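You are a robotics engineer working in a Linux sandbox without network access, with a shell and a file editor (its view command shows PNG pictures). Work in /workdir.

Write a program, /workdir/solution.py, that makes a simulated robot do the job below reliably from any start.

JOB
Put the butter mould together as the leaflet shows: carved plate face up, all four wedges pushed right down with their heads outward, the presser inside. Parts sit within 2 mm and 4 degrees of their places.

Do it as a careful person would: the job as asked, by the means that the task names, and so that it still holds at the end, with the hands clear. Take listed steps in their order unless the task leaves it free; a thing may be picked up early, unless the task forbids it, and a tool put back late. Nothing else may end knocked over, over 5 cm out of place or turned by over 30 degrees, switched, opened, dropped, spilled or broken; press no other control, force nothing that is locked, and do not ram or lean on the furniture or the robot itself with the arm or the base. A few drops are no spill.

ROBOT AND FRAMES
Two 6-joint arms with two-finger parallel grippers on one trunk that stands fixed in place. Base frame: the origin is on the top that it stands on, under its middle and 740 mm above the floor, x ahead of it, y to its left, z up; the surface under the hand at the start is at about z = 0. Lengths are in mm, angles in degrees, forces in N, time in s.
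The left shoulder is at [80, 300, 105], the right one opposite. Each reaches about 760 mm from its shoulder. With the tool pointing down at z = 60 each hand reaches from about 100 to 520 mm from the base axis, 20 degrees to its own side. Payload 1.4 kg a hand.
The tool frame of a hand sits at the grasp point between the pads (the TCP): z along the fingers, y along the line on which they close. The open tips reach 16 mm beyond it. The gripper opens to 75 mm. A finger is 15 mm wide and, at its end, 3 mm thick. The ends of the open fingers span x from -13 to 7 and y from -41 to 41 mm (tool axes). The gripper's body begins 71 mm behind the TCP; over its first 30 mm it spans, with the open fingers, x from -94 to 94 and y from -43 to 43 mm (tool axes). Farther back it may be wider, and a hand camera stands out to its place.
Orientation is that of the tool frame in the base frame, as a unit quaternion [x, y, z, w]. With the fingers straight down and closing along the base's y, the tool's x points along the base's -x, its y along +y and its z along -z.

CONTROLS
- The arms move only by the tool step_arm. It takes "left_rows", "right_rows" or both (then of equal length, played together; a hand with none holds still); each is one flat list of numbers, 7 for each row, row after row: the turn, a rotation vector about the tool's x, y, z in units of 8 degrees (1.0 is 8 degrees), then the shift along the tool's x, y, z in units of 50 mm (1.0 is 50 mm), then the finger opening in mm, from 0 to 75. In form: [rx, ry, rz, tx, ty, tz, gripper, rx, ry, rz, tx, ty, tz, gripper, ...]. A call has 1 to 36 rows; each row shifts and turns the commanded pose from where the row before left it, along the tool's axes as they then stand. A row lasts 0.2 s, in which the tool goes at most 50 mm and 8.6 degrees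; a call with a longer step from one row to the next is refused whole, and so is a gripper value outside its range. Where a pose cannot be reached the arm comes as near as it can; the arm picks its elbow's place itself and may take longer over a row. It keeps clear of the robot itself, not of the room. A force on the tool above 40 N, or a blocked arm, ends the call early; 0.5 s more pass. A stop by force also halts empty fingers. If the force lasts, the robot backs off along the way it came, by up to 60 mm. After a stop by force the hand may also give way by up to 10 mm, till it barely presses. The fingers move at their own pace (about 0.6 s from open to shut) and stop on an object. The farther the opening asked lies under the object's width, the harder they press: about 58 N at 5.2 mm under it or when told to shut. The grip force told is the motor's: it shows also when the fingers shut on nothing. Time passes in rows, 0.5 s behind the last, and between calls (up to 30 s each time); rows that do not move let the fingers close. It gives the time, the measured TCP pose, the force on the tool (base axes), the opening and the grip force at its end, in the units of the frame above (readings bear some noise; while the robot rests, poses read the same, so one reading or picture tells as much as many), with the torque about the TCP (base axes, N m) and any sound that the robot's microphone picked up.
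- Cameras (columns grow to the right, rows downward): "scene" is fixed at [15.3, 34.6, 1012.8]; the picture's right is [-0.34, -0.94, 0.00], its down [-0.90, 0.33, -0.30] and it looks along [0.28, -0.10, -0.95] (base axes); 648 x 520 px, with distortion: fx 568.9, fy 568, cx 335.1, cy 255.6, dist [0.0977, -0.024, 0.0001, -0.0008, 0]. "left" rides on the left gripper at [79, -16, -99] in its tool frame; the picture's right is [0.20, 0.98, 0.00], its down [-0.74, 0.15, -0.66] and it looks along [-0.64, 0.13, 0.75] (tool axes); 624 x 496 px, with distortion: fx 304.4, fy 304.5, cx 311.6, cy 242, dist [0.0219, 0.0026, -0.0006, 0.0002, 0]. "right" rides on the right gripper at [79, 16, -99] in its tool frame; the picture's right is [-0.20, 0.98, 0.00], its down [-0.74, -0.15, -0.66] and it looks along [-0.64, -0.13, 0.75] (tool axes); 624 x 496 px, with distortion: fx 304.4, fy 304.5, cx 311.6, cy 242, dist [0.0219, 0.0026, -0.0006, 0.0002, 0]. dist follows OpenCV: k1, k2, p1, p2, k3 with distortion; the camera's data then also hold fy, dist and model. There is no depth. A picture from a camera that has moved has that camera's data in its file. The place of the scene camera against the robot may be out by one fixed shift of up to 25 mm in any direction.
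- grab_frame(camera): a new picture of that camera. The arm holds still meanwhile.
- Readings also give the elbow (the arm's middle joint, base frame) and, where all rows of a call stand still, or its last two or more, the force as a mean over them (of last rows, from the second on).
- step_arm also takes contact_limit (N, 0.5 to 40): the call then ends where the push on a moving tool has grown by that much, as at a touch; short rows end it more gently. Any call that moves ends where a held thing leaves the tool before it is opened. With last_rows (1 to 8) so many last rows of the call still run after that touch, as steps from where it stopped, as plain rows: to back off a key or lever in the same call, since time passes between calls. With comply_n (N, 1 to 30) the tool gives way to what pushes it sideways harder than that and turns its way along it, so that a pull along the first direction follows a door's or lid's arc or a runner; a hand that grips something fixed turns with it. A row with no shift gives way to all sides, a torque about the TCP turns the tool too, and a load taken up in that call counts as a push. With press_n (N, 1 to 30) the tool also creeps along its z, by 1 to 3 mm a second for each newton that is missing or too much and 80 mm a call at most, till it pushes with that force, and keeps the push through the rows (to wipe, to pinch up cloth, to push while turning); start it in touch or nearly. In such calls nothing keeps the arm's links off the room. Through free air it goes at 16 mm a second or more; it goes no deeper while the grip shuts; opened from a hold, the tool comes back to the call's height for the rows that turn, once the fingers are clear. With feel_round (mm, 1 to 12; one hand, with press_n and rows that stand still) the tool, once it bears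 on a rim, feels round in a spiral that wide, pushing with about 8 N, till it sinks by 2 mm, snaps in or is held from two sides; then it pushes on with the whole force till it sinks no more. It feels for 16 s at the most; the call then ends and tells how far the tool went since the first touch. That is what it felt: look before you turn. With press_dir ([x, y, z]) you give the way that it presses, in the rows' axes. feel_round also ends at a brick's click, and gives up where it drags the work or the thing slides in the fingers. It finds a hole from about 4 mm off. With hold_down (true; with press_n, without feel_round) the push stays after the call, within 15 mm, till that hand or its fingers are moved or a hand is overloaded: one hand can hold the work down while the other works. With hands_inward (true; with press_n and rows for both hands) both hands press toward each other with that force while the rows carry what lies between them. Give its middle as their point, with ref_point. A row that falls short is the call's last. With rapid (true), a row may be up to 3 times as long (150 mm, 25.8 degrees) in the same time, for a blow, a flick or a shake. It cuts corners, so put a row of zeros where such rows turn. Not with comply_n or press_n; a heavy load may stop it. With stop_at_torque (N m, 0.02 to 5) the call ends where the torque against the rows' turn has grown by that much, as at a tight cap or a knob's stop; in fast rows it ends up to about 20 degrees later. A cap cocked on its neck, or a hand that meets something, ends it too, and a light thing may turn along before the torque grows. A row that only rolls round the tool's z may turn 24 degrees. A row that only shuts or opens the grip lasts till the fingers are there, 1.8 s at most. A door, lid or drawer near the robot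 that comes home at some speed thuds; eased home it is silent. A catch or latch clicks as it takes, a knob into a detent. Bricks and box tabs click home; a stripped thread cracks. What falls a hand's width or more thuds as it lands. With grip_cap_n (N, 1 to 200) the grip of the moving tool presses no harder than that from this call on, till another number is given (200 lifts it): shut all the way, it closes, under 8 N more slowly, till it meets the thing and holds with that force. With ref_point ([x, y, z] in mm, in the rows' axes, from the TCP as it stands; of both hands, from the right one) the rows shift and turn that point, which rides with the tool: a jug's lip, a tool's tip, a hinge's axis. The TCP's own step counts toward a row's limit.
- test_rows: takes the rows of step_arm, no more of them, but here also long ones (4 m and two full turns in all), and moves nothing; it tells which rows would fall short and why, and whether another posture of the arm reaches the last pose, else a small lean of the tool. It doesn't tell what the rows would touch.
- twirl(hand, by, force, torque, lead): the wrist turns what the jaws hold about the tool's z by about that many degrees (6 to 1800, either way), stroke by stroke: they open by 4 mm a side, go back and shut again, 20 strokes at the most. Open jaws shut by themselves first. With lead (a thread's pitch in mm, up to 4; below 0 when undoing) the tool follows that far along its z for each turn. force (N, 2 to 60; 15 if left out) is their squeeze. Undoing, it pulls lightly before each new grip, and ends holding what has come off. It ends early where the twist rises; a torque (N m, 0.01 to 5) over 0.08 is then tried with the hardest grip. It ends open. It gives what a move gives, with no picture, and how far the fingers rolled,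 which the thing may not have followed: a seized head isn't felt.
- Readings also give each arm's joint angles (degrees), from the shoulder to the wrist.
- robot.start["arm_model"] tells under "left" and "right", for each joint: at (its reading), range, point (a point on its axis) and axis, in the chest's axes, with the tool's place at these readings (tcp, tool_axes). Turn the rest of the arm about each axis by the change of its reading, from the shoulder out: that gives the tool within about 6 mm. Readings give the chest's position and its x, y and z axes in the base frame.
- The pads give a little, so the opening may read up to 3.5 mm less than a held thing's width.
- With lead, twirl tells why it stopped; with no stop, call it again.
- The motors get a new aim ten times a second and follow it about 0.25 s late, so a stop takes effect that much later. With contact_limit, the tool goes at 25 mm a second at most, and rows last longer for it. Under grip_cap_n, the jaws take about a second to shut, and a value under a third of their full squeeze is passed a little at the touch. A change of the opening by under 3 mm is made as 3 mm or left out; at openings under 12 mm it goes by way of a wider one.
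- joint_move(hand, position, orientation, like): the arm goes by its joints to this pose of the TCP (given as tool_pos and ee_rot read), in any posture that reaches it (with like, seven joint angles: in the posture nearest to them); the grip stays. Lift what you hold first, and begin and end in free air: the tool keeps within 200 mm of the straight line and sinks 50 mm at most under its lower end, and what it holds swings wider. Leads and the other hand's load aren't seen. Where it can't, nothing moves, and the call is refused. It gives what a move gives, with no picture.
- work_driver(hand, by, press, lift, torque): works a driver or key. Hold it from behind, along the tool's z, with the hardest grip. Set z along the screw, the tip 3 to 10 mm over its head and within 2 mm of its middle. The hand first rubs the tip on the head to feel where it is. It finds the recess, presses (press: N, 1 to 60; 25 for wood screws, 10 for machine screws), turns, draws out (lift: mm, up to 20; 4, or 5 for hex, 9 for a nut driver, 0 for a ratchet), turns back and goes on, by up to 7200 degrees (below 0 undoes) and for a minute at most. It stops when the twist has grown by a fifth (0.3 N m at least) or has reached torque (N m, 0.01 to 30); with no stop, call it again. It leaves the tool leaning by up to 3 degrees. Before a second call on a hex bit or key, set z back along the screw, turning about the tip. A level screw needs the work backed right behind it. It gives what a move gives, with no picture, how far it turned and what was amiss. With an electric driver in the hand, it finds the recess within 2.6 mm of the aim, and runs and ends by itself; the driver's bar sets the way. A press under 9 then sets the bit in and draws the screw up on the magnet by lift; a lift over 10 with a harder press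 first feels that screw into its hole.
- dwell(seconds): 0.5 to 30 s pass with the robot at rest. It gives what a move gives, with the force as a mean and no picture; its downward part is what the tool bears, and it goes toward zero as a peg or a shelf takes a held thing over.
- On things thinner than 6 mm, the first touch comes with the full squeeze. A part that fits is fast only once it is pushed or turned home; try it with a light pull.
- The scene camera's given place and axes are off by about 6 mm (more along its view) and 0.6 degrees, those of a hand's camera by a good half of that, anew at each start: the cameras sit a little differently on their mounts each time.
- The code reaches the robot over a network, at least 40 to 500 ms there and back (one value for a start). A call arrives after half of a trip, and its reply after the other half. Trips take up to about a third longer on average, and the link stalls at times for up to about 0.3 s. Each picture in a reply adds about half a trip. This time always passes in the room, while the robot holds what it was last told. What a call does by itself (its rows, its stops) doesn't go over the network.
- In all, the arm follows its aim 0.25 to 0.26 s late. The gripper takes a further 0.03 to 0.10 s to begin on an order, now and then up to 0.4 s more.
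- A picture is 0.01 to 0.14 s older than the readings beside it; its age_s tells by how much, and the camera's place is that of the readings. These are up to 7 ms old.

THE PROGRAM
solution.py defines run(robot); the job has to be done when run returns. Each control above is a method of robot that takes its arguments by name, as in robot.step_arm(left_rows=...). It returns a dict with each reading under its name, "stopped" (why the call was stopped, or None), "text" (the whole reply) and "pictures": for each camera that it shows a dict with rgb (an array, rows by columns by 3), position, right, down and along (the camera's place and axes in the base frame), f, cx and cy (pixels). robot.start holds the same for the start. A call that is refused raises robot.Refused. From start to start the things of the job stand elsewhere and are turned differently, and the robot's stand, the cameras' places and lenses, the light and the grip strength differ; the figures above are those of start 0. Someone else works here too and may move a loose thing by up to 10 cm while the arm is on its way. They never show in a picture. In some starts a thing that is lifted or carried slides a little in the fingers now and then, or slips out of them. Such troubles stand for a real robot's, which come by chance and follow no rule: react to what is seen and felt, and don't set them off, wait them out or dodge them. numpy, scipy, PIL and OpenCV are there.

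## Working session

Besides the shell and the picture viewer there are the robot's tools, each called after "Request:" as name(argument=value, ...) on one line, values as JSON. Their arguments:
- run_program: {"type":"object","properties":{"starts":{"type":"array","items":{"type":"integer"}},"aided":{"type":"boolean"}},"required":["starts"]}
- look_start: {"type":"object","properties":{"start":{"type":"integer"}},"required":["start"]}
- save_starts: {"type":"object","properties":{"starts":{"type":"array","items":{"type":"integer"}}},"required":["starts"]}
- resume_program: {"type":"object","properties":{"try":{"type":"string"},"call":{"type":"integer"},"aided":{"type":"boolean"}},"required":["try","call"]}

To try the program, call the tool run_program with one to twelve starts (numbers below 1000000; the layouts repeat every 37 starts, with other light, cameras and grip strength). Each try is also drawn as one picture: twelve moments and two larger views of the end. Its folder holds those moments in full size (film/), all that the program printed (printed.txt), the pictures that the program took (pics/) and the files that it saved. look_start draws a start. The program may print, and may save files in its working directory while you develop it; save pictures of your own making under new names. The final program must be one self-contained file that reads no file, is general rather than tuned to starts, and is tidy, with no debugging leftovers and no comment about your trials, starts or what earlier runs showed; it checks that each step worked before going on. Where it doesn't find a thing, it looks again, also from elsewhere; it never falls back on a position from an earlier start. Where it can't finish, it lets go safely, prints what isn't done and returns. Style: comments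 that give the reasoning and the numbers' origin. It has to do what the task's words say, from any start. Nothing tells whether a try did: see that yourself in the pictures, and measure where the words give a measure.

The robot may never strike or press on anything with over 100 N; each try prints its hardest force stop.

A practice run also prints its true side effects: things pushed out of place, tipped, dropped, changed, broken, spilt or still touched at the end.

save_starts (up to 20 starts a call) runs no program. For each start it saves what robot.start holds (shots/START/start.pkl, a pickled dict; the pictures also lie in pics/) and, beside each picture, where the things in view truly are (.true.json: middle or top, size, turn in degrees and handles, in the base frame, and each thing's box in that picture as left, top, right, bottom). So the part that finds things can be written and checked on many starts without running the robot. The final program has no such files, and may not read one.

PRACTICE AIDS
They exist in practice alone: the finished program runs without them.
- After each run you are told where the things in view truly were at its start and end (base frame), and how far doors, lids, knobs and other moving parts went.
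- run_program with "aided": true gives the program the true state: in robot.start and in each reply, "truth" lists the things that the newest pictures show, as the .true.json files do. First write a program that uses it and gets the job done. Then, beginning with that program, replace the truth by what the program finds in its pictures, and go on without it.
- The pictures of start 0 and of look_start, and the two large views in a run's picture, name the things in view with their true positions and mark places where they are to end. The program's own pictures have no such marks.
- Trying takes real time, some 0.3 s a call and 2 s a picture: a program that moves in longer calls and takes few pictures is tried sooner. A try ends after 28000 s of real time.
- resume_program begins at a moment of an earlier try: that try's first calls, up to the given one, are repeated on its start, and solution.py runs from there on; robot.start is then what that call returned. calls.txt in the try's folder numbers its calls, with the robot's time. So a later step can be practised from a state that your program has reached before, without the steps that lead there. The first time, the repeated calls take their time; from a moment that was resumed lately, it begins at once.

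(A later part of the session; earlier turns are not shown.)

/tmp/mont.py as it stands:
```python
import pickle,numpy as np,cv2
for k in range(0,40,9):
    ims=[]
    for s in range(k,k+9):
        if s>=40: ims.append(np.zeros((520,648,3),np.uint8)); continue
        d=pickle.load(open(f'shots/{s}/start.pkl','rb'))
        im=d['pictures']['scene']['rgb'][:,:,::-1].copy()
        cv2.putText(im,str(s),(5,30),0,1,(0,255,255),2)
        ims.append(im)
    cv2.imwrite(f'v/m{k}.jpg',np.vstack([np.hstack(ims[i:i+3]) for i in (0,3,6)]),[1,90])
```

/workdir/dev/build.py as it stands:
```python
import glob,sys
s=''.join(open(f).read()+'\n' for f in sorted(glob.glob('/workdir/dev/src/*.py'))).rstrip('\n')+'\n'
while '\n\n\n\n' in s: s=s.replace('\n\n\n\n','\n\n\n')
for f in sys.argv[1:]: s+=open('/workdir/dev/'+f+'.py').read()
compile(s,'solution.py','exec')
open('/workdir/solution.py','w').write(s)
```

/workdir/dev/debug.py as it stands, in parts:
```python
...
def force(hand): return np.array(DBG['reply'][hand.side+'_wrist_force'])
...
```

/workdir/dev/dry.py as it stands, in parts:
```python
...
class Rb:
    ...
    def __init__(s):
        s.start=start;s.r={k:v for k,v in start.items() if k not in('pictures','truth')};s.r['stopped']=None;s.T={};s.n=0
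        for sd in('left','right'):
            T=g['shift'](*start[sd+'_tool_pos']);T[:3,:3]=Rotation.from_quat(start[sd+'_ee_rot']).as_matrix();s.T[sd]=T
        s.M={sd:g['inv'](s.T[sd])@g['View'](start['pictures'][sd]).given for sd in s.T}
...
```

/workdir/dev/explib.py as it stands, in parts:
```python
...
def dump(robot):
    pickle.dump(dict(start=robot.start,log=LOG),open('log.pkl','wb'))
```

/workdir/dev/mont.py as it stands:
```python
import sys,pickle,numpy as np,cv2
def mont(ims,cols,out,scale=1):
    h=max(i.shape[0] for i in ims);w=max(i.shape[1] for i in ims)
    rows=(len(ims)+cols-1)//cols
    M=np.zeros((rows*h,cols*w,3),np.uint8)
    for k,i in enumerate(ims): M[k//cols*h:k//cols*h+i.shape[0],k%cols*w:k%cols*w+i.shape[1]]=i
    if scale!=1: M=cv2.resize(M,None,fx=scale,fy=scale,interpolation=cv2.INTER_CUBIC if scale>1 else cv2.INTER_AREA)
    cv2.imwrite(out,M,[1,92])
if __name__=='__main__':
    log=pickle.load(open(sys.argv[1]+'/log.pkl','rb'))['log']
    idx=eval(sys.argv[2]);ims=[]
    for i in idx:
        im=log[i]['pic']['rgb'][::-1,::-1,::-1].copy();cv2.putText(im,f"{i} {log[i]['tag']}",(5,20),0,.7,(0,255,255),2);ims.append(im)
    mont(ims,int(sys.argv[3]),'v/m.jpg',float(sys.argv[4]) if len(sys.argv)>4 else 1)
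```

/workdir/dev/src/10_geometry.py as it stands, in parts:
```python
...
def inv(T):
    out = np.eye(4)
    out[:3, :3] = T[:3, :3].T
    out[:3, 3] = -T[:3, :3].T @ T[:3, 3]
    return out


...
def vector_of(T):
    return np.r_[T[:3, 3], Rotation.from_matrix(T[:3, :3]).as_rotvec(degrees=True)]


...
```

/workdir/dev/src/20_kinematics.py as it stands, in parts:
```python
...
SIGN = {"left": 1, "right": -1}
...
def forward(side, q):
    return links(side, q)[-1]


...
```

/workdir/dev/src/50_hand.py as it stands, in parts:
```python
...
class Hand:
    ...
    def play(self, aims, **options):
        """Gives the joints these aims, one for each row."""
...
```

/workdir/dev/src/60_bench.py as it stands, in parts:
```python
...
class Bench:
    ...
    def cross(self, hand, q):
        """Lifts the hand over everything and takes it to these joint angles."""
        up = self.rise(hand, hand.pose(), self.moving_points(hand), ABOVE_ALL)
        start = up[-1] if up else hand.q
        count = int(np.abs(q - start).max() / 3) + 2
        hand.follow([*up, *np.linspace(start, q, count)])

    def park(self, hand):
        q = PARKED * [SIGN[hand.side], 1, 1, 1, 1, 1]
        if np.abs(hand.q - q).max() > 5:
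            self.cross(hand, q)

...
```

Request:
run_program(starts=[0], aided=true)

```text
start 0: the program ran to its end; ended at 163 s after 134 calls; force stops 0; side effects: none; picture: runs/010_start0/film.png
truly, at the start (base frame, mm): mould board middle [394.0, -61.0, 12.0], turned -89.0 degrees; carved plate middle [241.0, -296.0, 6.0], turned -157.0 degrees; mould side middle [305.0, 231.0, 43.0], turned -104.0 degrees; arched mould end middle [406.0, 205.0, 46.0], turned -14.0 degrees; wedge middle [396.0, -298.0, 43.0], turned -73.0 degrees; wedge middle [407.0, -335.0, 43.0], turned -73.0 degrees; mould side middle [356.0, 218.0, 43.0], turned -104.0 degrees; arched mould end middle [457.0, 192.0, 46.0], turned -14.0 degrees; wedge middle [418.0, -371.0, 43.0], turned -73.0 degrees; wedge middle [429.0, -408.0, 43.0], turned -73.0 degrees; butter presser middle [484.0, -521.0, 42.0], turned -156.0 degrees; wedge block middle [411.0, -350.0, 15.0], turned -73.0 degrees; drying rack middle [381.0, 212.0, 10.0], turned -14.0 degrees; butter mould leaflet middle [670.0, -96.0, 133.0], turned -92.0 degrees
truly, at the end (base frame, mm): mould board middle [394.0, -61.0, 12.0], turned -89.0 degrees; carved plate middle [394.0, -61.0, 22.0], turned -89.0 degrees; mould side middle [358.0, -61.0, 46.0], turned 91.0 degrees; arched mould end middle [406.0, 205.0, 46.0], turned -14.0 degrees; wedge middle [396.0, -298.0, 43.0], turned -73.0 degrees; wedge middle [407.0, -335.0, 43.0], turned -73.0 degrees; mould side middle [431.0, -61.0, 46.0], turned 91.0 degrees; arched mould end middle [456.0, 193.0, 46.0], turned -14.0 degrees; wedge middle [418.0, -371.0, 43.0], turned -73.0 degrees; wedge middle [429.0, -408.0, 43.0], turned -73.0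 degrees; butter presser middle [484.0, -521.0, 42.0], turned -156.0 degrees; wedge block middle [411.0, -350.0, 15.0], turned -73.0 degrees; drying rack middle [381.0, 212.0, 10.0], turned -14.0 degrees
e [-0.3   0.65  0.11  0.65 -0.14  0.05]
PLAN side left 3.575270671248296
  look 25 l call 90 (0.2s) sid 166/0.66 end 163/0.87 end 125/0.88 rac 468/0.71
  look 26 l call 92 (0.2s) sid 183/0.64 end 163/0.79 end 139/0.83 rac 509/0.67
  look 27 l call 97 (0.2s) sid 191/0.61 end 171/0.79 end 113/0.74 rac 533/0.60
grip error [-1.07 -0.4  -1.16  0.06 -0.1  -0.29] gap 14.3
  look 28 l call 103 (0.2s) end 176/0.83 end 136/0.81 rac 494/0.65 | sid 161/0.64
  look 29 l call 105 (0.3s) REJ boa 68/0.84 pla 73/0.53 sid 110/0.60 wed 46/0.78 wed 35/0.83 wed 31/0.74 wed 20/0.60 pre 5/0.60 blo 93/0.76 | boa 67/0.94 wed 48/0.79 wed 35/0.83 wed 31/0.74 blo 94/0.78 | sid 162/0.63
  look 30 l call 107 (0.3s) REJ boa 24/0.88 pla 123/0.79 sid 149/0.66 wed 14/0.57 pre 19/0.74 blo 52/0.75 | boa 24/0.88 pla 124/0.78 sid 149/0.65 pre 21/0.76 blo 51/0.75 | sid 163/0.66
  look 31 l call 111 (0.3s) REJ boa 23/0.83 pla 135/0.53 sid 153/0.68 wed 4/0.75 pre 21/0.52 blo 48/0.73 | boa 22/0.77 sid 154/0.65 wed 4/0.75 blo 48/0.71 | sid 120/0.62
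line up [-1.82 -0.73 -1.27  0.07 -0.04 -0.26]
  look 32 l call 115 (0.3s) boa 21/0.76 pla 114/0.66 sid 158/0.67 wed 8/0.75 pre 22/0.64 blo 48/0.75 | sid 119/0.66
line up [-0.2  -1.01  0.49 -0.12 -0.29 -0.03]
  look 33 l call 118 (0.3s) boa 22/0.73 pla 140/0.61 sid 156/0.68 wed 7/0.71 pre 20/0.65 blo 47/0.68 | sid 119/0.61
line up [-0.71 -0.21  1.04  0.06 -0.19 -0.12]
  look 34 l call 122 (0.2s) boa 23/0.78 pla 139/0.71 sid 150/0.68 wed 6/0.67 pre 19/0.63 blo 46/0.74 | sid 162/0.65
line up [-0.83 -0.04  0.59 -0.31 -0.08 -0.26]
down 4 [-0.34  0.54  2.58 -0.22  0.02 -0.13] [ 0.5 -0.9 -0.4]
down 0 [-0.55  0.35  1.37 -0.26  0.1  -0.31] [ 2.3 -1.1  1.4]
down -4 [ 1.08 -0.39  2.11  0.28 -0.36 -0.17] [ 3.5 -1.8  2.6]
  look 35 l call 126 (0.3s) boa 23/0.78 pla 155/0.70 sid 161/0.69 wed 4/1.00 pre 22/0.68 blo 47/0.68 | sid 120/0.61
seen [-1.25  0.26  2.03  0.21 -0.53 -0.02]
circle 2 [-0.04  0.49  1.63  0.26 -0.38 -0.04] [0.1 0.1 0.3]
  look 36 l call 128 (0.2s) boa 23/0.78 pla 152/0.72 sid 161/0.69 wed 4/1.00 pre 23/0.78 blo 47/0.74 | sid 118/0.63
seen [-1.27  0.36  2.    0.17 -0.5   0.04]
  look 37 l call 133 (0.4s) REJ boa 29/0.83 pla 97/0.60 sid 126/0.73 wed 54/0.70 wed 36/0.78 wed 30/0.87 wed 30/0.60 pre 98/0.79 blo 82/0.71 | boa 30/1.00 sid 126/0.76 wed 55/0.73 wed 35/0.77 wed 30/0.83 pre 96/0.75 blo 82/0.73 | sid 129/0.78
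placed side [-0.25  0.34  0.25  0.6  -0.38  0.25]
left [ 0.23  0.87 -0.95  1.78  1.34  5.2 ]
right [ 0.36 -0.18  0.23 -0.21 -0.99 -2.79]
```

```bash
cd /workdir; head -75 runs/010_start0/printed.txt | cut -c1-220; cat > dev/lk.py <<'E'
import sys,cv2,glob
sys.path.insert(0,'/workdir/dev')
from mont import mont
d=glob.glob('/workdir/runs/%03d_*'%int(sys.argv[1]))[0];ims=[]
for i in eval(sys.argv[2]):
    im=cv2.imread(d+'/look%03d.jpg'%i);cv2.putText(im,str(i),(8,40),0,1.4,(0,255,255),3);ims.append(im)
cols=int(sys.argv[3]) if len(sys.argv)>3 else 2
mont(ims,cols,'/workdir/v/m.jpg',float(sys.argv[4]) if len(sys.argv)>4 else min(1,1900/1248/cols))
E
python3 dev/lk.py 10 "[2,5,22,34]"
```

```text
PLAN plate right 0.6398663314651718
  look 0 r call 3 (0.5s) boa 338/0.95 pla 136/0.97 end 5/1.00 wed 54/0.76 wed 41/0.80 pre 235/0.86 blo 130/0.96 rac 15/0.87
  look 1 r call 5 (0.3s) boa 75/0.99 pla 162/0.98 wed 6/0.83 pre 91/0.95 blo 91/0.90
  look 2 r call 8 (0.3s) boa 4/1.00 pla 179/0.96 pre 44/0.93 blo 28/1.00
grip error [-0.2  -0.22 -0.37  0.12 -0.31 -0.4 ] gap 54.9
  look 3 r call 12 (0.3s) boa 1/1.00 pre 51/0.88 blo 36/0.89 | pla 154/0.99
  look 4 r call 14 (0.3s) boa 174/0.93 sid 12/1.00 sid 6/1.00 end 46/0.78 end 22/1.00 rac 53/0.85 | pla 154/0.95
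  look 5 r call 16 (0.2s) boa 205/0.89 end 5/1.00 rac 27/1.00 | pla 155/0.92
  look 6 r call 20 (0.3s) boa 236/0.88 | pla 154/0.92
line up [-0.08 -0.9  -1.75 -0.19  0.05 -0.04]
  look 7 r call 24 (0.3s) boa 237/0.86 | pla 154/0.94
line up [ 1.39 -0.62  0.02 -0.3  -0.03 -0.11]
  look 8 r call 28 (0.3s) boa 243/0.84 | pla 154/0.90
line up [ 0.66  0.3   1.24  0.18  0.33 -0.04]
  look 9 r call 32 (0.2s) boa 245/0.91 | pla 153/0.93
line up [0.85 1.15 1.32 0.2  0.2  0.27]
down 7 [ 0.31 -0.04  7.38  0.03  0.25  0.18] [-0.3  0.1  0. ]
down 0 [-1.48 -0.7   1.08  0.12  0.17  0.17] [0.1 0.2 0.4]
down -4 [-1.33 -0.4   0.58  0.11  0.33  0.17] [1.7 0.9 2.9]
  look 10 r call 36 (0.2s) boa 235/0.89 | pla 154/0.92
seen [ 0.49  0.41  0.45 -0.11  0.39  0.12]
  look 11 r call 41 (0.3s) boa 320/0.84 sid 70/0.81 end 66/0.86 end 47/0.89 rac 259/0.77 | pla 132/0.93
placed plate [ 0.67  0.34 -0.    0.06 -0.06  0.09]
PLAN side left 1.6654334762727736
  look 12 l call 44 (0.3s) sid 144/0.67 sid 156/0.81 end 118/0.91 end 79/0.86 rac 268/0.66
  look 13 l call 46 (0.5s) REJ sid 205/0.66 sid 147/0.88 end 166/0.77 end 33/0.79 rac 347/0.52 | sid 207/0.73 sid 144/0.88 end 165/0.78 end 33/0.79
  look 14 l call 51 (0.5s) REJ sid 243/0.68 sid 129/0.78 end 168/0.80 end 10/0.90 rac 304/0.49 | sid 241/0.68 sid 126/0.77 end 168/0.80 end 10/0.80
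grip error [-0.18  0.29  0.66 -0.29  0.13 -0.05] gap 14.3
  look 15 l call 55 (0.2s) sid 169/0.86 end 166/0.80 end 14/0.86 rac 338/0.63 | sid 154/0.79
  look 16 l call 57 (0.3s) REJ boa 281/0.75 pla 89/0.57 blo 11/0.82 | boa 281/0.75 blo 12/0.75 | sid 150/0.67
  look 17 l call 59 (0.2s) boa 276/0.97 pla 102/0.75 wed 5/0.00 blo 3/1.00 | sid 150/0.73
  look 18 l call 63 (0.3s) boa 263/0.95 pla 93/0.83 blo 3/0.67 | sid 150/0.72
line up [-1.26  0.33  2.46 -0.05 -0.14  0.04]
  look 19 l call 67 (0.3s) boa 254/0.94 pla 97/0.80 blo 5/1.00 | sid 149/0.75
line up [-0.58 -0.81  2.11  0.34  0.01 -0.17]
  look 20 l call 71 (0.3s) boa 226/0.97 pla 102/0.75 blo 6/0.83 | sid 149/0.75
line up [ 1.32 -2.86 -0.51 -0.24 -0.16 -0.32]
  look 21 l call 75 (0.3s) boa 251/0.95 pla 92/0.82 blo 4/0.50 | sid 152/0.78
line up [-1.29 -0.53 -2.27 -0.09  0.12  0.03]
down 4 [-0.19  0.16  4.42 -0.03  0.18  0.04] [ 0.5  0.7 -0.4]
down 0 [-0.18  0.84  4.15  0.19 -0.09  0.15] [ 2.3 -3.6  3. ]
down -4 [ 0.01  0.43  4.07  0.35 -0.25  0.17] [ 0.3 -1.6  4. ]
  look 22 l call 79 (0.3s) boa 259/0.87 pla 93/0.74 blo 5/0.60 | sid 151/0.79
seen [-0.98 -0.1   4.59  0.34 -0.25  0.17]
circle 2 [ 0.03  0.45  4.13  0.32 -0.07  0.14] [ 0.5 -1.5  3.5]
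circle 3 [-0.37  1.33  4.54  0.39 -0.16  0.15] [ 1.9 -2.5  3.3]
circle 4 [ 1.49  0.65  0.65  0.16 -0.24  0.04] [ 0.8 -0.5  1. ]
  look 23 l call 83 (0.3s) boa 258/0.83 pla 93/0.76 blo 2/1.00 | sid 150/0.77
seen [ 0.57  0.5   0.66 -0.07 -0.23  0.03]
  look 24 l call 88 (0.3s) boa 287/0.83 pla 110/0.70 wed 30/0.83 wed 12/0.92 wed 6/0.67 wed 2/0.50 pre 17/0.82 blo 92/0.73 | sid 190/0.69
placed side [-0.3   0.65  0.11  0.65 -0.14  0.05]
PLAN side left 3.575270671248296
  look 25 l call 90 (0.2s) sid 166/0.66 end 163/0.87 end 125/0.88 rac 468/0.71
  look 26 l call 92 (0.2s) sid 183/0.64 end 163/0.79 end 139/0.83 rac 509/0.67
  look 27 l call 97 (0.2s) sid 191/0.61 end 171/0.79 end 113/0.74 rac 533/0.60
grip error [-1.07 -0.4  -1.16  0.06 -0.1  -0.29] gap 14.3
  look 28 l call 103 (0.2s) end 176/0.83 end 136/0.81 rac 494/0.65 | sid 161/0.64
  look 29 l call 105 (0.3s) REJ boa 68/0.84 pla 73/0.53 sid 110/0.60 wed 46/0.78 wed 35/0.83 wed 31/0.74 wed 20/0.60 pre 5/0.60 blo 93/0.76 | boa 67/0.94 wed 48/0.79 wed 35/0.83 wed 31/0.74 blo 94/0.78 | sid 162/0.63
  look 30 l call 107 (0.3s) REJ boa 24/0.88 pla 123/0.79 sid 149/0.66 wed 14/0.57 pre 19/0.74 blo 52/0.75 | boa 24/0.88 pla 124/0.78 sid 149/0.65 pre 21/0.76 blo 51/0.75 | sid 163/0.66
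  look 31 l call 111 (0.3s) REJ boa 23/0.83 pla 135/0.53 sid 153/0.68 wed 4/0.75 pre 21/0.52 blo 48/0.73 | boa 22/0.77 sid 154/0.65 wed 4/0.75 blo 48/0.71 | sid 120/0.62
line up [-1.82 -0.73 -1.27  0.07 -0.04 -0.26]
  look 32 l call 115 (0.3s) boa 21/0.76 pla 114/0.66 sid 158/0.67 wed 8/0.75 pre 22/0.64 blo 48/0.75 | sid 119/0.66
line up [-0.2  -1.01  0.49 -0.12 -0.29 -0.03]
  look 33 l call 118 (0.3s) boa 22/0.73 pla 140/0.61 sid 156/0.68 wed 7/0.71 pre 20/0.65 blo 47/0.68 | sid 119/0.61
line up [-0.71 -0.21  1.04  0.06 -0.19 -0.12]
  look 34 l call 122 (0.2s) boa 23/0.78 pla 139/0.71 sid 150/0.68 wed 6/0.67 pre 19/0.63 blo 46/0.74 | sid 162/0.65
line up [-0.83 -0.04  0.59 -0.31 -0.08 -0.26]
down 4 [-0.34  0.54  2.58 -0.22  0.02 -0.13] [ 0.5 -0.9 -0.4]
down 0 [-0.55  0.35  1.37 -0.26  0.1  -0.31] [ 2.3 -1.1  1.4]
down -4 [ 1.08 -0.39  2.11  0.28 -0.36 -0.17] [ 3.5 -1.8  2.6]
  look 35 l call 126 (0.3s) boa 23/0.78 pla 155/0.70 sid 161/0.69 wed 4/1.00 pre 22/0.68 blo 47/0.68 | sid 120/0.61
seen [-1.25  0.26  2.03  0.21 -0.53 -0.02]
circle 2 [-0.04  0.49  1.63  0.26 -0.38 -0.04] [0.1 0.1 0.3]
  look 36 l call 128 (0.2s) boa 23/0.78 pla 152/0.72 sid 161/0.69 wed 4/1.00 pre 23/0.78 blo 47/0.74 | sid 118/0.63
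seen [-1.27  0.36  2.    0.17 -0.5   0.04]
```

View /workdir/v/m.jpg

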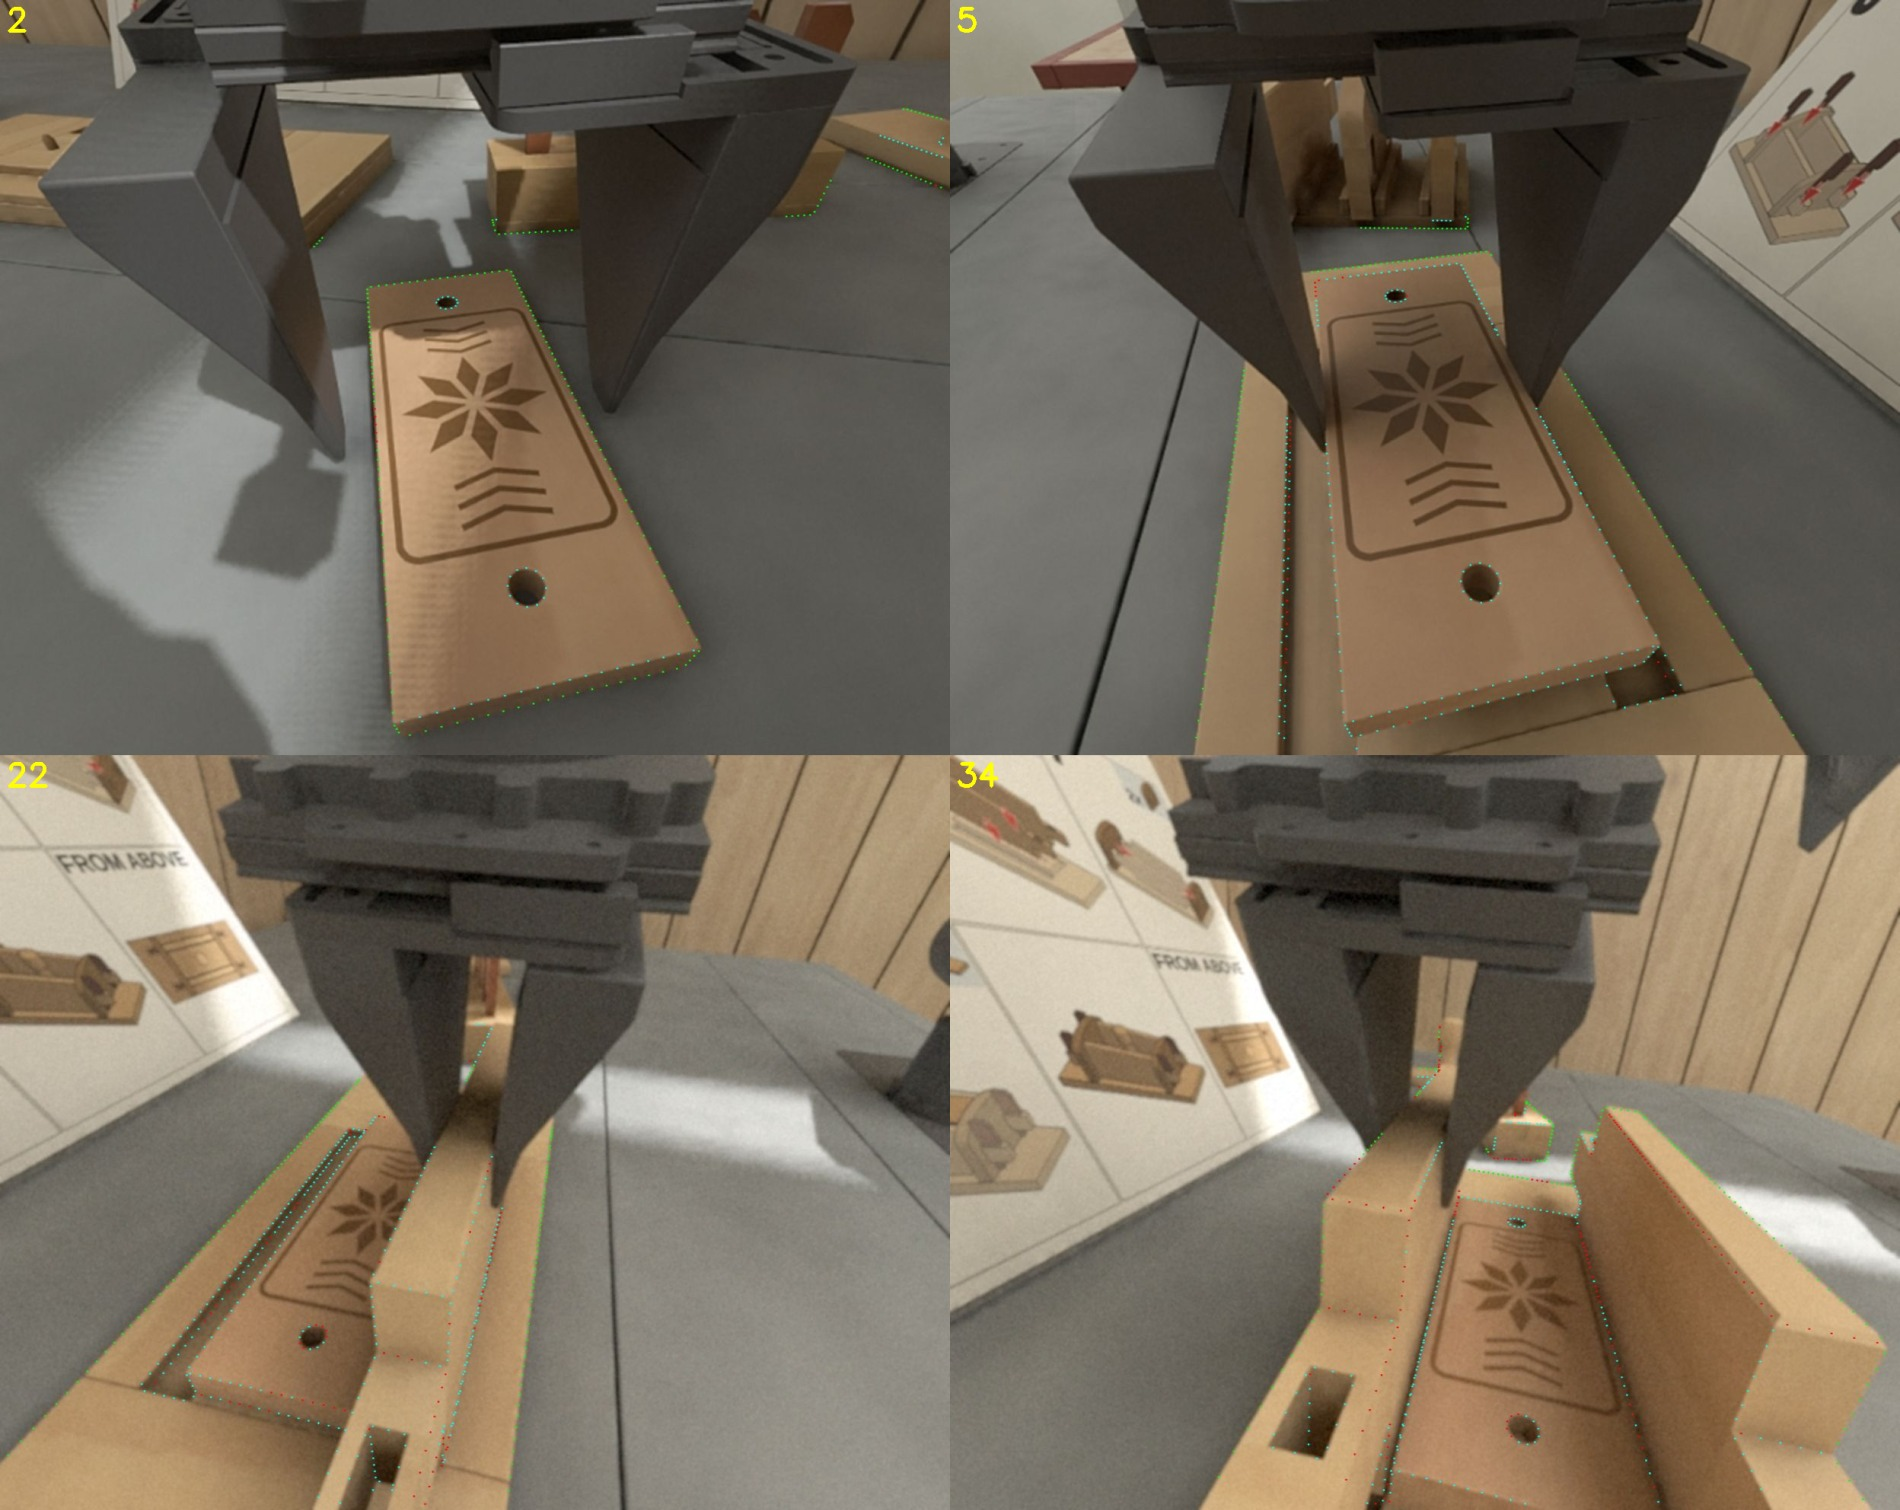

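```bash
cd /workdir; cat > dev/x2.py <<'E'
def run(robot):
    bench=Bench(robot); D=[]
    for hand in bench.hands:
        bench.park(hand)
    for hand in bench.hands:
        sg=SIGN[hand.side]
        q0=np.array([-20*sg,8,78,75,5,20.])
        bench.cross(hand,q0)
        def go(aims,tag,**k):
            hand.play(aims,**k); D.append((hand.side,tag,hand.aim.copy(),hand.q.copy(),force(hand)))
        rng=np.random.default_rng(1)
        go([q0],'w')
        for k in range(6):
            s=rng.choice([-1,1],6)
            go([q0+s*a for a in(.7,1.4,1.4)],'out')
            go([q0+s*a for a in(1,.6,.3,0)],'slow')
            go([q0],'wait')
        for k in range(6):
            s=rng.choice([-1,1],6)
            go([q0+s*a for a in(.7,1.4,1.4)],'out')
            go([q0+s*a for a in(0,-.7,.55,-.45,.35,-.25,.15,0)],'degauss')
            go([q0],'wait2')
        bench.park(hand)
    pickle.dump(D,open('D.pkl','wb'))
E
python3 dev/build.py x2 debug; sed -i "s/s.r\['stopped'\]=None;/s.r['stopped']=None;/" dev/dry.py; python3 dev/dry.py 2 | tail -3
```

```text
t 59.2000000000003
```

Request:
run_program(starts=[0,2,3,4,5,6,7,8], aided=true)

```text
start 0: the program ran to its end; ended at 112 s after 80 calls; force stops 0; side effects: none; picture: runs/011_start0/film.png
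truly, at the start (base frame, mm): mould board middle [394.0, -61.0, 12.0], turned -89.0 degrees; carved plate middle [241.0, -296.0, 6.0], turned -157.0 degrees; mould side middle [305.0, 231.0, 43.0], turned -104.0 degrees; arched mould end middle [406.0, 205.0, 46.0], turned -14.0 degrees; wedge middle [396.0, -298.0, 43.0], turned -73.0 degrees; wedge middle [407.0, -335.0, 43.0], turned -73.0 degrees; mould side middle [356.0, 218.0, 43.0], turned -104.0 degrees; arched mould end middle [457.0, 192.0, 46.0], turned -14.0 degrees; wedge middle [418.0, -371.0, 43.0], turned -73.0 degrees; wedge middle [429.0, -408.0, 43.0], turned -73.0 degrees; butter presser middle [484.0, -521.0, 42.0], turned -156.0 degrees; wedge block middle [411.0, -350.0, 15.0], turned -73.0 degrees; drying rack middle [381.0, 212.0, 10.0], turned -14.0 degrees; butter mould leaflet middle [670.0, -96.0, 133.0], turned -92.0 degrees
truly, at the end (base frame, mm): mould board middle [394.0, -61.0, 12.0], turned -89.0 degrees; carved plate middle [241.0, -296.0, 6.0], turned -157.0 degrees; mould side middle [305.0, 231.0, 43.0], turned -104.0 degrees; arched mould end middle [406.0, 205.0, 46.0], turned -14.0 degrees; wedge middle [396.0, -298.0, 43.0], turned -73.0 degrees; wedge middle [407.0, -335.0, 43.0], turned -73.0 degrees; mould side middle [356.0, 218.0, 43.0], turned -104.0 degrees; arched mould end middle [457.0, 192.0, 46.0], turned -14.0 degrees; wedge middle [418.0, -371.0, 43.0], turned -73.0 degrees; wedge middle [429.0, -408.0, 43.0], turned -73.0 degrees; butter presser middle [484.0, -521.0, 42.0], turned -156.0 degrees; wedge block middle [411.0, -350.0, 15.0], turned -73.0 degrees; drying rack middle [381.0, 212.0, 10.0], turned -14.0 degrees

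start 2: the program ran to its end; ended at 127 s after 80 calls; force stops 0; side effects: none; picture: runs/011_start2/film.png
truly, at the start (base frame, mm): mould board middle [294.0, 173.0, 12.0], turned 78.0 degrees; carved plate middle [320.0, -100.0, 6.0], turned -93.0 degrees; mould side middle [171.0, 472.0, 43.0], turned -99.0 degrees; arched mould end middle [274.0, 456.0, 46.0], turned -9.0 degrees; wedge middle [433.0, -57.0, 43.0], turned -82.0 degrees; wedge middle [438.0, -95.0, 43.0], turned -82.0 degrees; mould side middle [223.0, 464.0, 43.0], turned -99.0 degrees; arched mould end middle [325.0, 448.0, 46.0], turned -9.0 degrees; wedge middle [443.0, -132.0, 43.0], turned -82.0 degrees; wedge middle [448.0, -170.0, 43.0], turned -82.0 degrees; butter presser middle [255.0, -327.0, 42.0], turned -121.0 degrees; drying rack middle [248.0, 460.0, 10.0], turned -9.0 degrees; wedge block middle [440.0, -110.0, 15.0], turned -82.0 degrees
truly, at the end (base frame, mm): mould board middle [294.0, 173.0, 12.0], turned 78.0 degrees; carved plate middle [320.0, -100.0, 6.0], turned -93.0 degrees; mould side middle [171.0, 472.0, 43.0], turned -99.0 degrees; arched mould end middle [274.0, 456.0, 46.0], turned -9.0 degrees; wedge middle [433.0, -57.0, 43.0], turned -82.0 degrees; wedge middle [438.0, -95.0, 43.0], turned -82.0 degrees; mould side middle [223.0, 464.0, 43.0], turned -99.0 degrees; arched mould end middle [325.0, 448.0, 46.0], turned -9.0 degrees; wedge middle [443.0, -132.0, 43.0], turned -82.0 degrees; wedge middle [448.0, -170.0, 43.0], turned -82.0 degrees; butter presser middle [255.0, -327.0, 42.0], turned -121.0 degrees; drying rack middle [248.0, 460.0, 10.0], turned -9.0 degrees; wedge block middle [440.0, -110.0, 15.0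], turned -82.0 degrees

start 3: the program ran to its end; ended at 124 s after 80 calls; force stops 0; side effects: none; picture: runs/011_start3/film.png
truly, at the start (base frame, mm): mould board middle [302.0, 185.0, 12.0], turned 29.0 degrees; carved plate middle [238.0, -60.0, 6.0], turned 55.0 degrees; mould side middle [204.0, 462.0, 43.0], turned -79.0 degrees; arched mould end middle [306.0, 482.0, 46.0], turned 11.0 degrees; wedge middle [554.0, -71.0, 43.0], turned -108.0 degrees; wedge middle [542.0, -107.0, 43.0], turned -108.0 degrees; mould side middle [255.0, 472.0, 43.0], turned -79.0 degrees; arched mould end middle [357.0, 492.0, 46.0], turned 11.0 degrees; wedge middle [530.0, -143.0, 43.0], turned -108.0 degrees; wedge middle [519.0, -179.0, 43.0], turned -108.0 degrees; butter presser middle [393.0, -288.0, 42.0], turned 93.0 degrees; drying rack middle [280.0, 477.0, 10.0], turned 11.0 degrees; wedge block middle [537.0, -122.0, 15.0], turned -108.0 degrees
truly, at the end (base frame, mm): mould board middle [302.0, 185.0, 12.0], turned 29.0 degrees; carved plate middle [238.0, -60.0, 6.0], turned 55.0 degrees; mould side middle [204.0, 462.0, 43.0], turned -79.0 degrees; arched mould end middle [306.0, 482.0, 46.0], turned 11.0 degrees; wedge middle [554.0, -71.0, 43.0], turned -108.0 degrees; wedge middle [542.0, -107.0, 43.0], turned -108.0 degrees; mould side middle [255.0, 472.0, 43.0], turned -79.0 degrees; arched mould end middle [357.0, 492.0, 46.0], turned 11.0 degrees; wedge middle [530.0, -143.0, 43.0], turned -108.0 degrees; wedge middle [519.0, -179.0, 43.0], turned -108.0 degrees; butter presser middle [393.0, -288.0, 42.0], turned 93.0 degrees; drying rack middle [280.0, 477.0, 10.0], turned 11.0 degrees; butter mould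 leaflet middle [600.0, 244.0, 133.0], turned -87.0 degrees

start 4: the program ran to its end; ended at 126 s after 80 calls; force stops 0; side effects: none; picture: runs/011_start4/film.png
truly, at the start (base frame, mm): mould board middle [309.0, -60.0, 12.0], turned -29.0 degrees; carved plate middle [362.0, -331.0, 6.0], turned -110.0 degrees; mould side middle [289.0, 263.0, 43.0], turned -93.0 degrees; arched mould end middle [393.0, 256.0, 46.0], turned -3.0 degrees; wedge middle [457.0, -273.0, 43.0], turned -76.0 degrees; wedge middle [466.0, -310.0, 43.0], turned -76.0 degrees; mould side middle [341.0, 260.0, 43.0], turned -93.0 degrees; arched mould end middle [444.0, 253.0, 46.0], turned -3.0 degrees; wedge middle [475.0, -347.0, 43.0], turned -76.0 degrees; wedge middle [484.0, -384.0, 43.0], turned -76.0 degrees; butter presser middle [332.0, -494.0, 42.0], turned 171.0 degrees; drying rack middle [367.0, 258.0, 10.0], turned -3.0 degrees; wedge block middle [470.0, -325.0, 15.0], turned -76.0 degrees; butter mould leaflet middle [643.0, -90.0, 133.0], turned -91.0 degrees
truly, at the end (base frame, mm): mould board middle [309.0, -60.0, 12.0], turned -29.0 degrees; carved plate middle [362.0, -331.0, 6.0], turned -110.0 degrees; mould side middle [289.0, 263.0, 43.0], turned -93.0 degrees; arched mould end middle [393.0, 256.0, 46.0], turned -3.0 degrees; wedge middle [457.0, -273.0, 43.0], turned -76.0 degrees; wedge middle [466.0, -310.0, 43.0], turned -76.0 degrees; mould side middle [341.0, 260.0, 43.0], turned -93.0 degrees; arched mould end middle [444.0, 253.0, 46.0], turned -3.0 degrees; wedge middle [475.0, -347.0, 43.0], turned -76.0 degrees; wedge middle [484.0, -384.0, 43.0], turned -76.0 degrees; butter presser middle [332.0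, -494.0, 42.0], turned 171.0 degrees; drying rack middle [367.0, 258.0, 10.0], turned -3.0 degrees; wedge block middle [470.0, -325.0, 15.0], turned -76.0 degrees

start 5: the program ran to its end; ended at 104 s after 80 calls; force stops 0; side effects: none; picture: runs/011_start5/film.png
truly, at the start (base frame, mm): mould board middle [247.0, 363.0, 12.0], turned -98.0 degrees; carved plate middle [389.0, 123.0, 6.0], turned -123.0 degrees; mould side middle [163.0, 680.0, 43.0], turned -101.0 degrees; arched mould end middle [265.0, 660.0, 46.0], turned -11.0 degrees; wedge middle [502.0, 149.0, 43.0], turned -65.0 degrees; wedge middle [518.0, 115.0, 43.0], turned -65.0 degrees; mould side middle [214.0, 670.0, 43.0], turned -101.0 degrees; arched mould end middle [316.0, 651.0, 46.0], turned -11.0 degrees; wedge middle [534.0, 80.0, 43.0], turned -65.0 degrees; wedge middle [550.0, 45.0, 43.0], turned -65.0 degrees; butter presser middle [327.0, -60.0, 42.0], turned 31.0 degrees; butter mould leaflet middle [610.0, 429.0, 133.0], turned -83.0 degrees; wedge block middle [525.0, 100.0, 15.0], turned -65.0 degrees; drying rack middle [240.0, 665.0, 10.0], turned -11.0 degrees
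truly, at the end (base frame, mm): mould board middle [247.0, 363.0, 12.0], turned -98.0 degrees; carved plate middle [389.0, 123.0, 6.0], turned -123.0 degrees; mould side middle [163.0, 680.0, 43.0], turned -101.0 degrees; arched mould end middle [265.0, 660.0, 46.0], turned -11.0 degrees; wedge middle [502.0, 149.0, 43.0], turned -65.0 degrees; wedge middle [518.0, 115.0, 43.0], turned -65.0 degrees; mould side middle [214.0, 670.0, 43.0], turned -101.0 degrees; arched mould end middle [316.0, 651.0, 46.0], turned -11.0 degrees; wedge middle [534.0, 80.0, 43.0], turned -65.0 degrees; wedge middle [550.0, 45.0, 43.0], turned -65.0 degrees; butter presser middle [327.0, -60.0, 42.0], turned 31.0 degrees; drying rack middle [240.0, 665.0, 10.0], turned -11.0 degrees; butter mould leaflet middle [610.0, 429.0, 133.0], turned -83.0 degrees

start 6: the program ran to its end; ended at 112 s after 80 calls; force stops 0; side effects: none; picture: runs/011_start6/film.png
truly, at the start (base frame, mm): mould board middle [462.0, -60.0, 12.0], turned 88.0 degrees; carved plate middle [224.0, -198.0, 6.0], turned -85.0 degrees; mould side middle [362.0, 243.0, 43.0], turned -108.0 degrees; arched mould end middle [461.0, 211.0, 46.0], turned -18.0 degrees; wedge middle [490.0, -297.0, 43.0], turned -126.0 degrees; wedge middle [468.0, -328.0, 43.0], turned -126.0 degrees; mould side middle [412.0, 227.0, 43.0], turned -108.0 degrees; arched mould end middle [510.0, 195.0, 46.0], turned -18.0 degrees; wedge middle [446.0, -359.0, 43.0], turned -126.0 degrees; wedge middle [424.0, -389.0, 43.0], turned -126.0 degrees; butter presser middle [194.0, -342.0, 42.0], turned -172.0 degrees; drying rack middle [436.0, 219.0, 10.0], turned -18.0 degrees; wedge block middle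 [459.0, -340.0, 15.0], turned -126.0 degrees; butter mould leaflet middle [679.0, 0.0, 133.0], turned -92.0 degrees
truly, at the end (base frame, mm): mould board middle [462.0, -60.0, 12.0], turned 88.0 degrees; carved plate middle [224.0, -198.0, 6.0], turned -85.0 degrees; mould side middle [362.0, 243.0, 43.0], turned -108.0 degrees; arched mould end middle [461.0, 211.0, 46.0], turned -18.0 degrees; wedge middle [490.0, -297.0, 43.0], turned -126.0 degrees; wedge middle [468.0, -328.0, 43.0], turned -126.0 degrees; mould side middle [412.0, 227.0, 43.0], turned -108.0 degrees; arched mould end middle [510.0, 195.0, 46.0], turned -18.0 degrees; wedge middle [446.0, -359.0, 43.0], turned -126.0 degrees; wedge middle [424.0, -389.0, 43.0], turned -126.0 degrees; butter presser middle [194.0, -342.0, 42.0], turned -172.0 degrees; wedge block middle [459.0, -340.0, 15.0], turned -126.0 degrees; drying rack middle [436.0, 219.0, 10.0], turned -18.0 degrees

start 7: the program ran to its end; ended at 115 s after 80 calls; force stops 0; side effects: none; picture: runs/011_start7/film.png
truly, at the start (base frame, mm): mould board middle [298.0, 170.0, 12.0], turned -142.0 degrees; carved plate middle [292.0, -83.0, 6.0], turned 62.0 degrees; mould side middle [243.0, 510.0, 43.0], turned -107.0 degrees; arched mould end middle [342.0, 480.0, 46.0], turned -17.0 degrees; wedge middle [458.0, -77.0, 43.0], turned -89.0 degrees; wedge middle [459.0, -115.0, 43.0], turned -89.0 degrees; mould side middle [293.0, 495.0, 43.0], turned -107.0 degrees; arched mould end middle [392.0, 464.0, 46.0], turned -17.0 degrees; wedge middle [459.0, -153.0, 43.0], turned -89.0 degrees; wedge middle [460.0, -191.0, 43.0], turned -89.0 degrees; butter presser middle [264.0, -331.0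, 42.0], turned 163.0 degrees; drying rack middle [317.0, 487.0, 10.0], turned -17.0 degrees; wedge block middle [459.0, -131.0, 15.0], turned -89.0 degrees; butter mould leaflet middle [627.0, 93.0, 133.0], turned -97.0 degrees
truly, at the end (base frame, mm): mould board middle [298.0, 170.0, 12.0], turned -142.0 degrees; carved plate middle [292.0, -83.0, 6.0], turned 62.0 degrees; mould side middle [243.0, 510.0, 43.0], turned -107.0 degrees; arched mould end middle [342.0, 480.0, 46.0], turned -17.0 degrees; wedge middle [458.0, -77.0, 43.0], turned -89.0 degrees; wedge middle [459.0, -115.0, 43.0], turned -89.0 degrees; mould side middle [293.0, 495.0, 43.0], turned -107.0 degrees; arched mould end middle [392.0, 464.0, 46.0], turned -17.0 degrees; wedge middle [459.0, -153.0, 43.0], turned -89.0 degrees; wedge middle [460.0, -191.0, 43.0], turned -89.0 degrees; butter presser middle [264.0, -331.0, 42.0], turned 163.0 degrees; drying rack middle [317.0, 487.0, 10.0], turned -17.0 degrees; wedge block middle [459.0, -131.0, 15.0], turned -89.0 degrees

start 8: the program ran to its end; ended at 105 s after 80 calls; force stops 0; side effects: none; picture: runs/011_start8/film.png
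truly, at the start (base frame, mm): mould board middle [415.0, 50.0, 12.0], turned -114.0 degrees; carved plate middle [215.0, -141.0, 6.0], turned -65.0 degrees; mould side middle [369.0, 402.0, 43.0], turned -121.0 degrees; arched mould end middle [458.0, 349.0, 46.0], turned -31.0 degrees; wedge middle [413.0, -172.0, 43.0], turned -71.0 degrees; wedge middle [425.0, -208.0, 43.0], turned -71.0 degrees; mould side middle [413.0, 376.0, 43.0], turned -121.0 degrees; arched mould end middle [503.0, 323.0, 46.0], turned -31.0 degrees; wedge middle [437.0, -244.0, 43.0], turned -71.0 degrees; wedge middle [449.0, -280.0, 43.0], turned -71.0 degrees; butter presser middle [325.0, -423.0, 42.0], turned -121.0 degrees; wedge block middle [430.0, -223.0, 15.0], turned -71.0 degrees; drying rack middle [436.0, 363.0, 10.0], turned -31.0 degrees; butter mould leaflet middle [668.0, -14.0, 133.0], turned -88.0 degrees
truly, at the end (base frame, mm): mould board middle [415.0, 50.0, 12.0], turned -114.0 degrees; carved plate middle [215.0, -141.0, 6.0], turned -65.0 degrees; mould side middle [369.0, 402.0, 43.0], turned -121.0 degrees; arched mould end middle [458.0, 349.0, 46.0], turned -31.0 degrees; wedge middle [413.0, -172.0, 43.0], turned -71.0 degrees; wedge middle [425.0, -208.0, 43.0], turned -71.0 degrees; mould side middle [413.0, 376.0, 43.0], turned -121.0 degrees; arched mould end middle [503.0, 323.0, 46.0], turned -31.0 degrees; wedge middle [437.0, -244.0, 43.0], turned -71.0 degrees; wedge middle [449.0, -280.0, 43.0], turned -71.0 degrees; butter presser middle [325.0, -423.0, 42.0], turned -121.0 degrees; drying rack middle [436.0, 363.0, 10.0], turned -31.0 degrees; wedge block middle [430.0, -223.0, 15.0], turned -71.0 degrees
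```

```bash
cd /workdir; python3 - <<'E'
exec(open('/workdir/dev/base.py').read())
for s in [0,2,3,4,5,6,7,8]:
    D=pickle.load(open(f'runs/011_start{s}/D.pkl','rb'))
    for sd in SIGN:
        out=''
        for tag in['slow','wait','degauss','wait2']:
            E=np.array([vector_of(inv(forward(sd,a))@forward(sd,q)) for h,t,a,q,F in D if h==sd and t==tag])
            out+=' %s sd %s'%(tag,np.round(E.std(0)[:3],1))
        Q=np.array([q-a for h,t,a,q,F in D if h==sd and t=='slow'])
        print(s,sd[0],'mean',E.mean(0)[:3].round(1),out,'dq',(Q.max(0)-Q.min(0)).round(1))
E
```

```text
0 l mean [0.  0.  0.9]  slow sd [1.2 1.1 1.3] wait sd [1.  0.9 1.2] degauss sd [0.4 0.6 0.3] wait2 sd [0.5 0.5 0.3] dq [0.6 0.6 0.4 0.8 0.7 0.4]
0 r mean [-0.3 -0.1  1.4]  slow sd [1.5 1.1 1.5] wait sd [1.5 1.1 1.5] degauss sd [0.5 0.4 0.6] wait2 sd [0.5 0.4 0.6] dq [0.6 0.8 0.8 0.8 1.  0.7]
2 l mean [ 0.3 -0.2  0.4]  slow sd [1.9 0.8 1.2] wait sd [1.8 0.8 1.1] degauss sd [0.3 0.5 0.2] wait2 sd [0.3 0.3 0.2] dq [0.4 1.1 1.4 0.5 0.7 0.5]
2 r mean [-0.5 -0.2  0.3]  slow sd [1.8 1.  1.4] wait sd [1.7 1.  1.3] degauss sd [0.6 0.2 0.6] wait2 sd [0.6 0.2 0.6] dq [0.5 0.9 0.8 0.9 0.6 0.6]
3 l mean [-0.4 -0.   1. ]  slow sd [2.3 1.1 1.5] wait sd [2.3 1.  1.4] degauss sd [0.1 0.4 0.5] wait2 sd [0.1 0.5 0.5] dq [0.3 1.  1.1 0.8 0.8 0.5]
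3 r mean [-0.  -0.7  1.1]  slow sd [0.9 1.2 1.5] wait sd [0.9 1.1 1.5] degauss sd [0.6 0.3 0.4] wait2 sd [0.6 0.4 0.4] dq [0.7 0.8 0.6 0.8 0.7 0.9]
4 l mean [-0.1  0.2  0.7]  slow sd [1.8 0.9 1.2] wait sd [1.7 0.9 1.2] degauss sd [0.4 0.3 0.3] wait2 sd [0.4 0.3 0.3] dq [0.6 0.6 0.4 0.8 0.8 0.6]
4 r mean [-0.2 -0.3  0.8]  slow sd [1.6 0.9 1.7] wait sd [1.6 0.9 1.7] degauss sd [0.2 0.4 0.4] wait2 sd [0.3 0.5 0.4] dq [0.4 0.7 0.7 0.9 0.5 0.6]
5 l mean [-0.3  0.1  0.8]  slow sd [2.  0.8 1.5] wait sd [2.  0.8 1.2] degauss sd [0.4 0.3 0.6] wait2 sd [0.3 0.3 0.7] dq [0.5 1.1 1.1 1.2 0.7 0.6]
5 r mean [0.4 0.  1.1]  slow sd [2.1 0.9 1.5] wait sd [2.1 0.9 1.5] degauss sd [0.5 0.7 0.7] wait2 sd [0.5 0.7 0.6] dq [0.3 1.1 1.2 0.9 0.8 0.5]
6 l mean [0.2 0.1 0.6]  slow sd [2.  0.9 1.6] wait sd [1.8 0.8 1.6] degauss sd [0.2 0.3 0.3] wait2 sd [0.2 0.3 0.2] dq [0.4 0.8 0.7 1.2 0.9 0.5]
6 r mean [0.4 0.3 1.2]  slow sd [1.8 0.7 1.5] wait sd [1.8 0.6 1.4] degauss sd [0.3 0.3 0.4] wait2 sd [0.3 0.3 0.4] dq [0.5 0.7 0.9 1.  0.8 0.7]
7 l mean [ 0.2 -0.5  0.9]  slow sd [2.1 1.3 1.4] wait sd [2.  1.1 1.4] degauss sd [0.4 0.4 0.3] wait2 sd [0.4 0.4 0.3] dq [0.6 0.7 1.1 0.5 0.9 0.8]
7 r mean [-0.  -0.2  0.3]  slow sd [1.6 0.8 1.7] wait sd [1.5 0.9 1.7] degauss sd [0.5 0.2 0.6] wait2 sd [0.5 0.2 0.6] dq [0.4 0.7 0.5 0.9 0.9 0.8]
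8 l mean [ 0.  -0.4  0.7]  slow sd [1.6 0.8 1.7] wait sd [1.6 0.6 1.7] degauss sd [0.2 0.2 0.2] wait2 sd [0.2 0.2 0.2] dq [0.7 0.9 0.8 1.  1.1 0.7]
8 r mean [-0.5 -0.9  0.8]  slow sd [1.7 1.1 1.5] wait sd [1.6 0.9 1.5] degauss sd [0.4 0.3 0.4] wait2 sd [0.4 0.3 0.4] dq [0.6 1.1 0.9 0.9 0.9 0.8]
```

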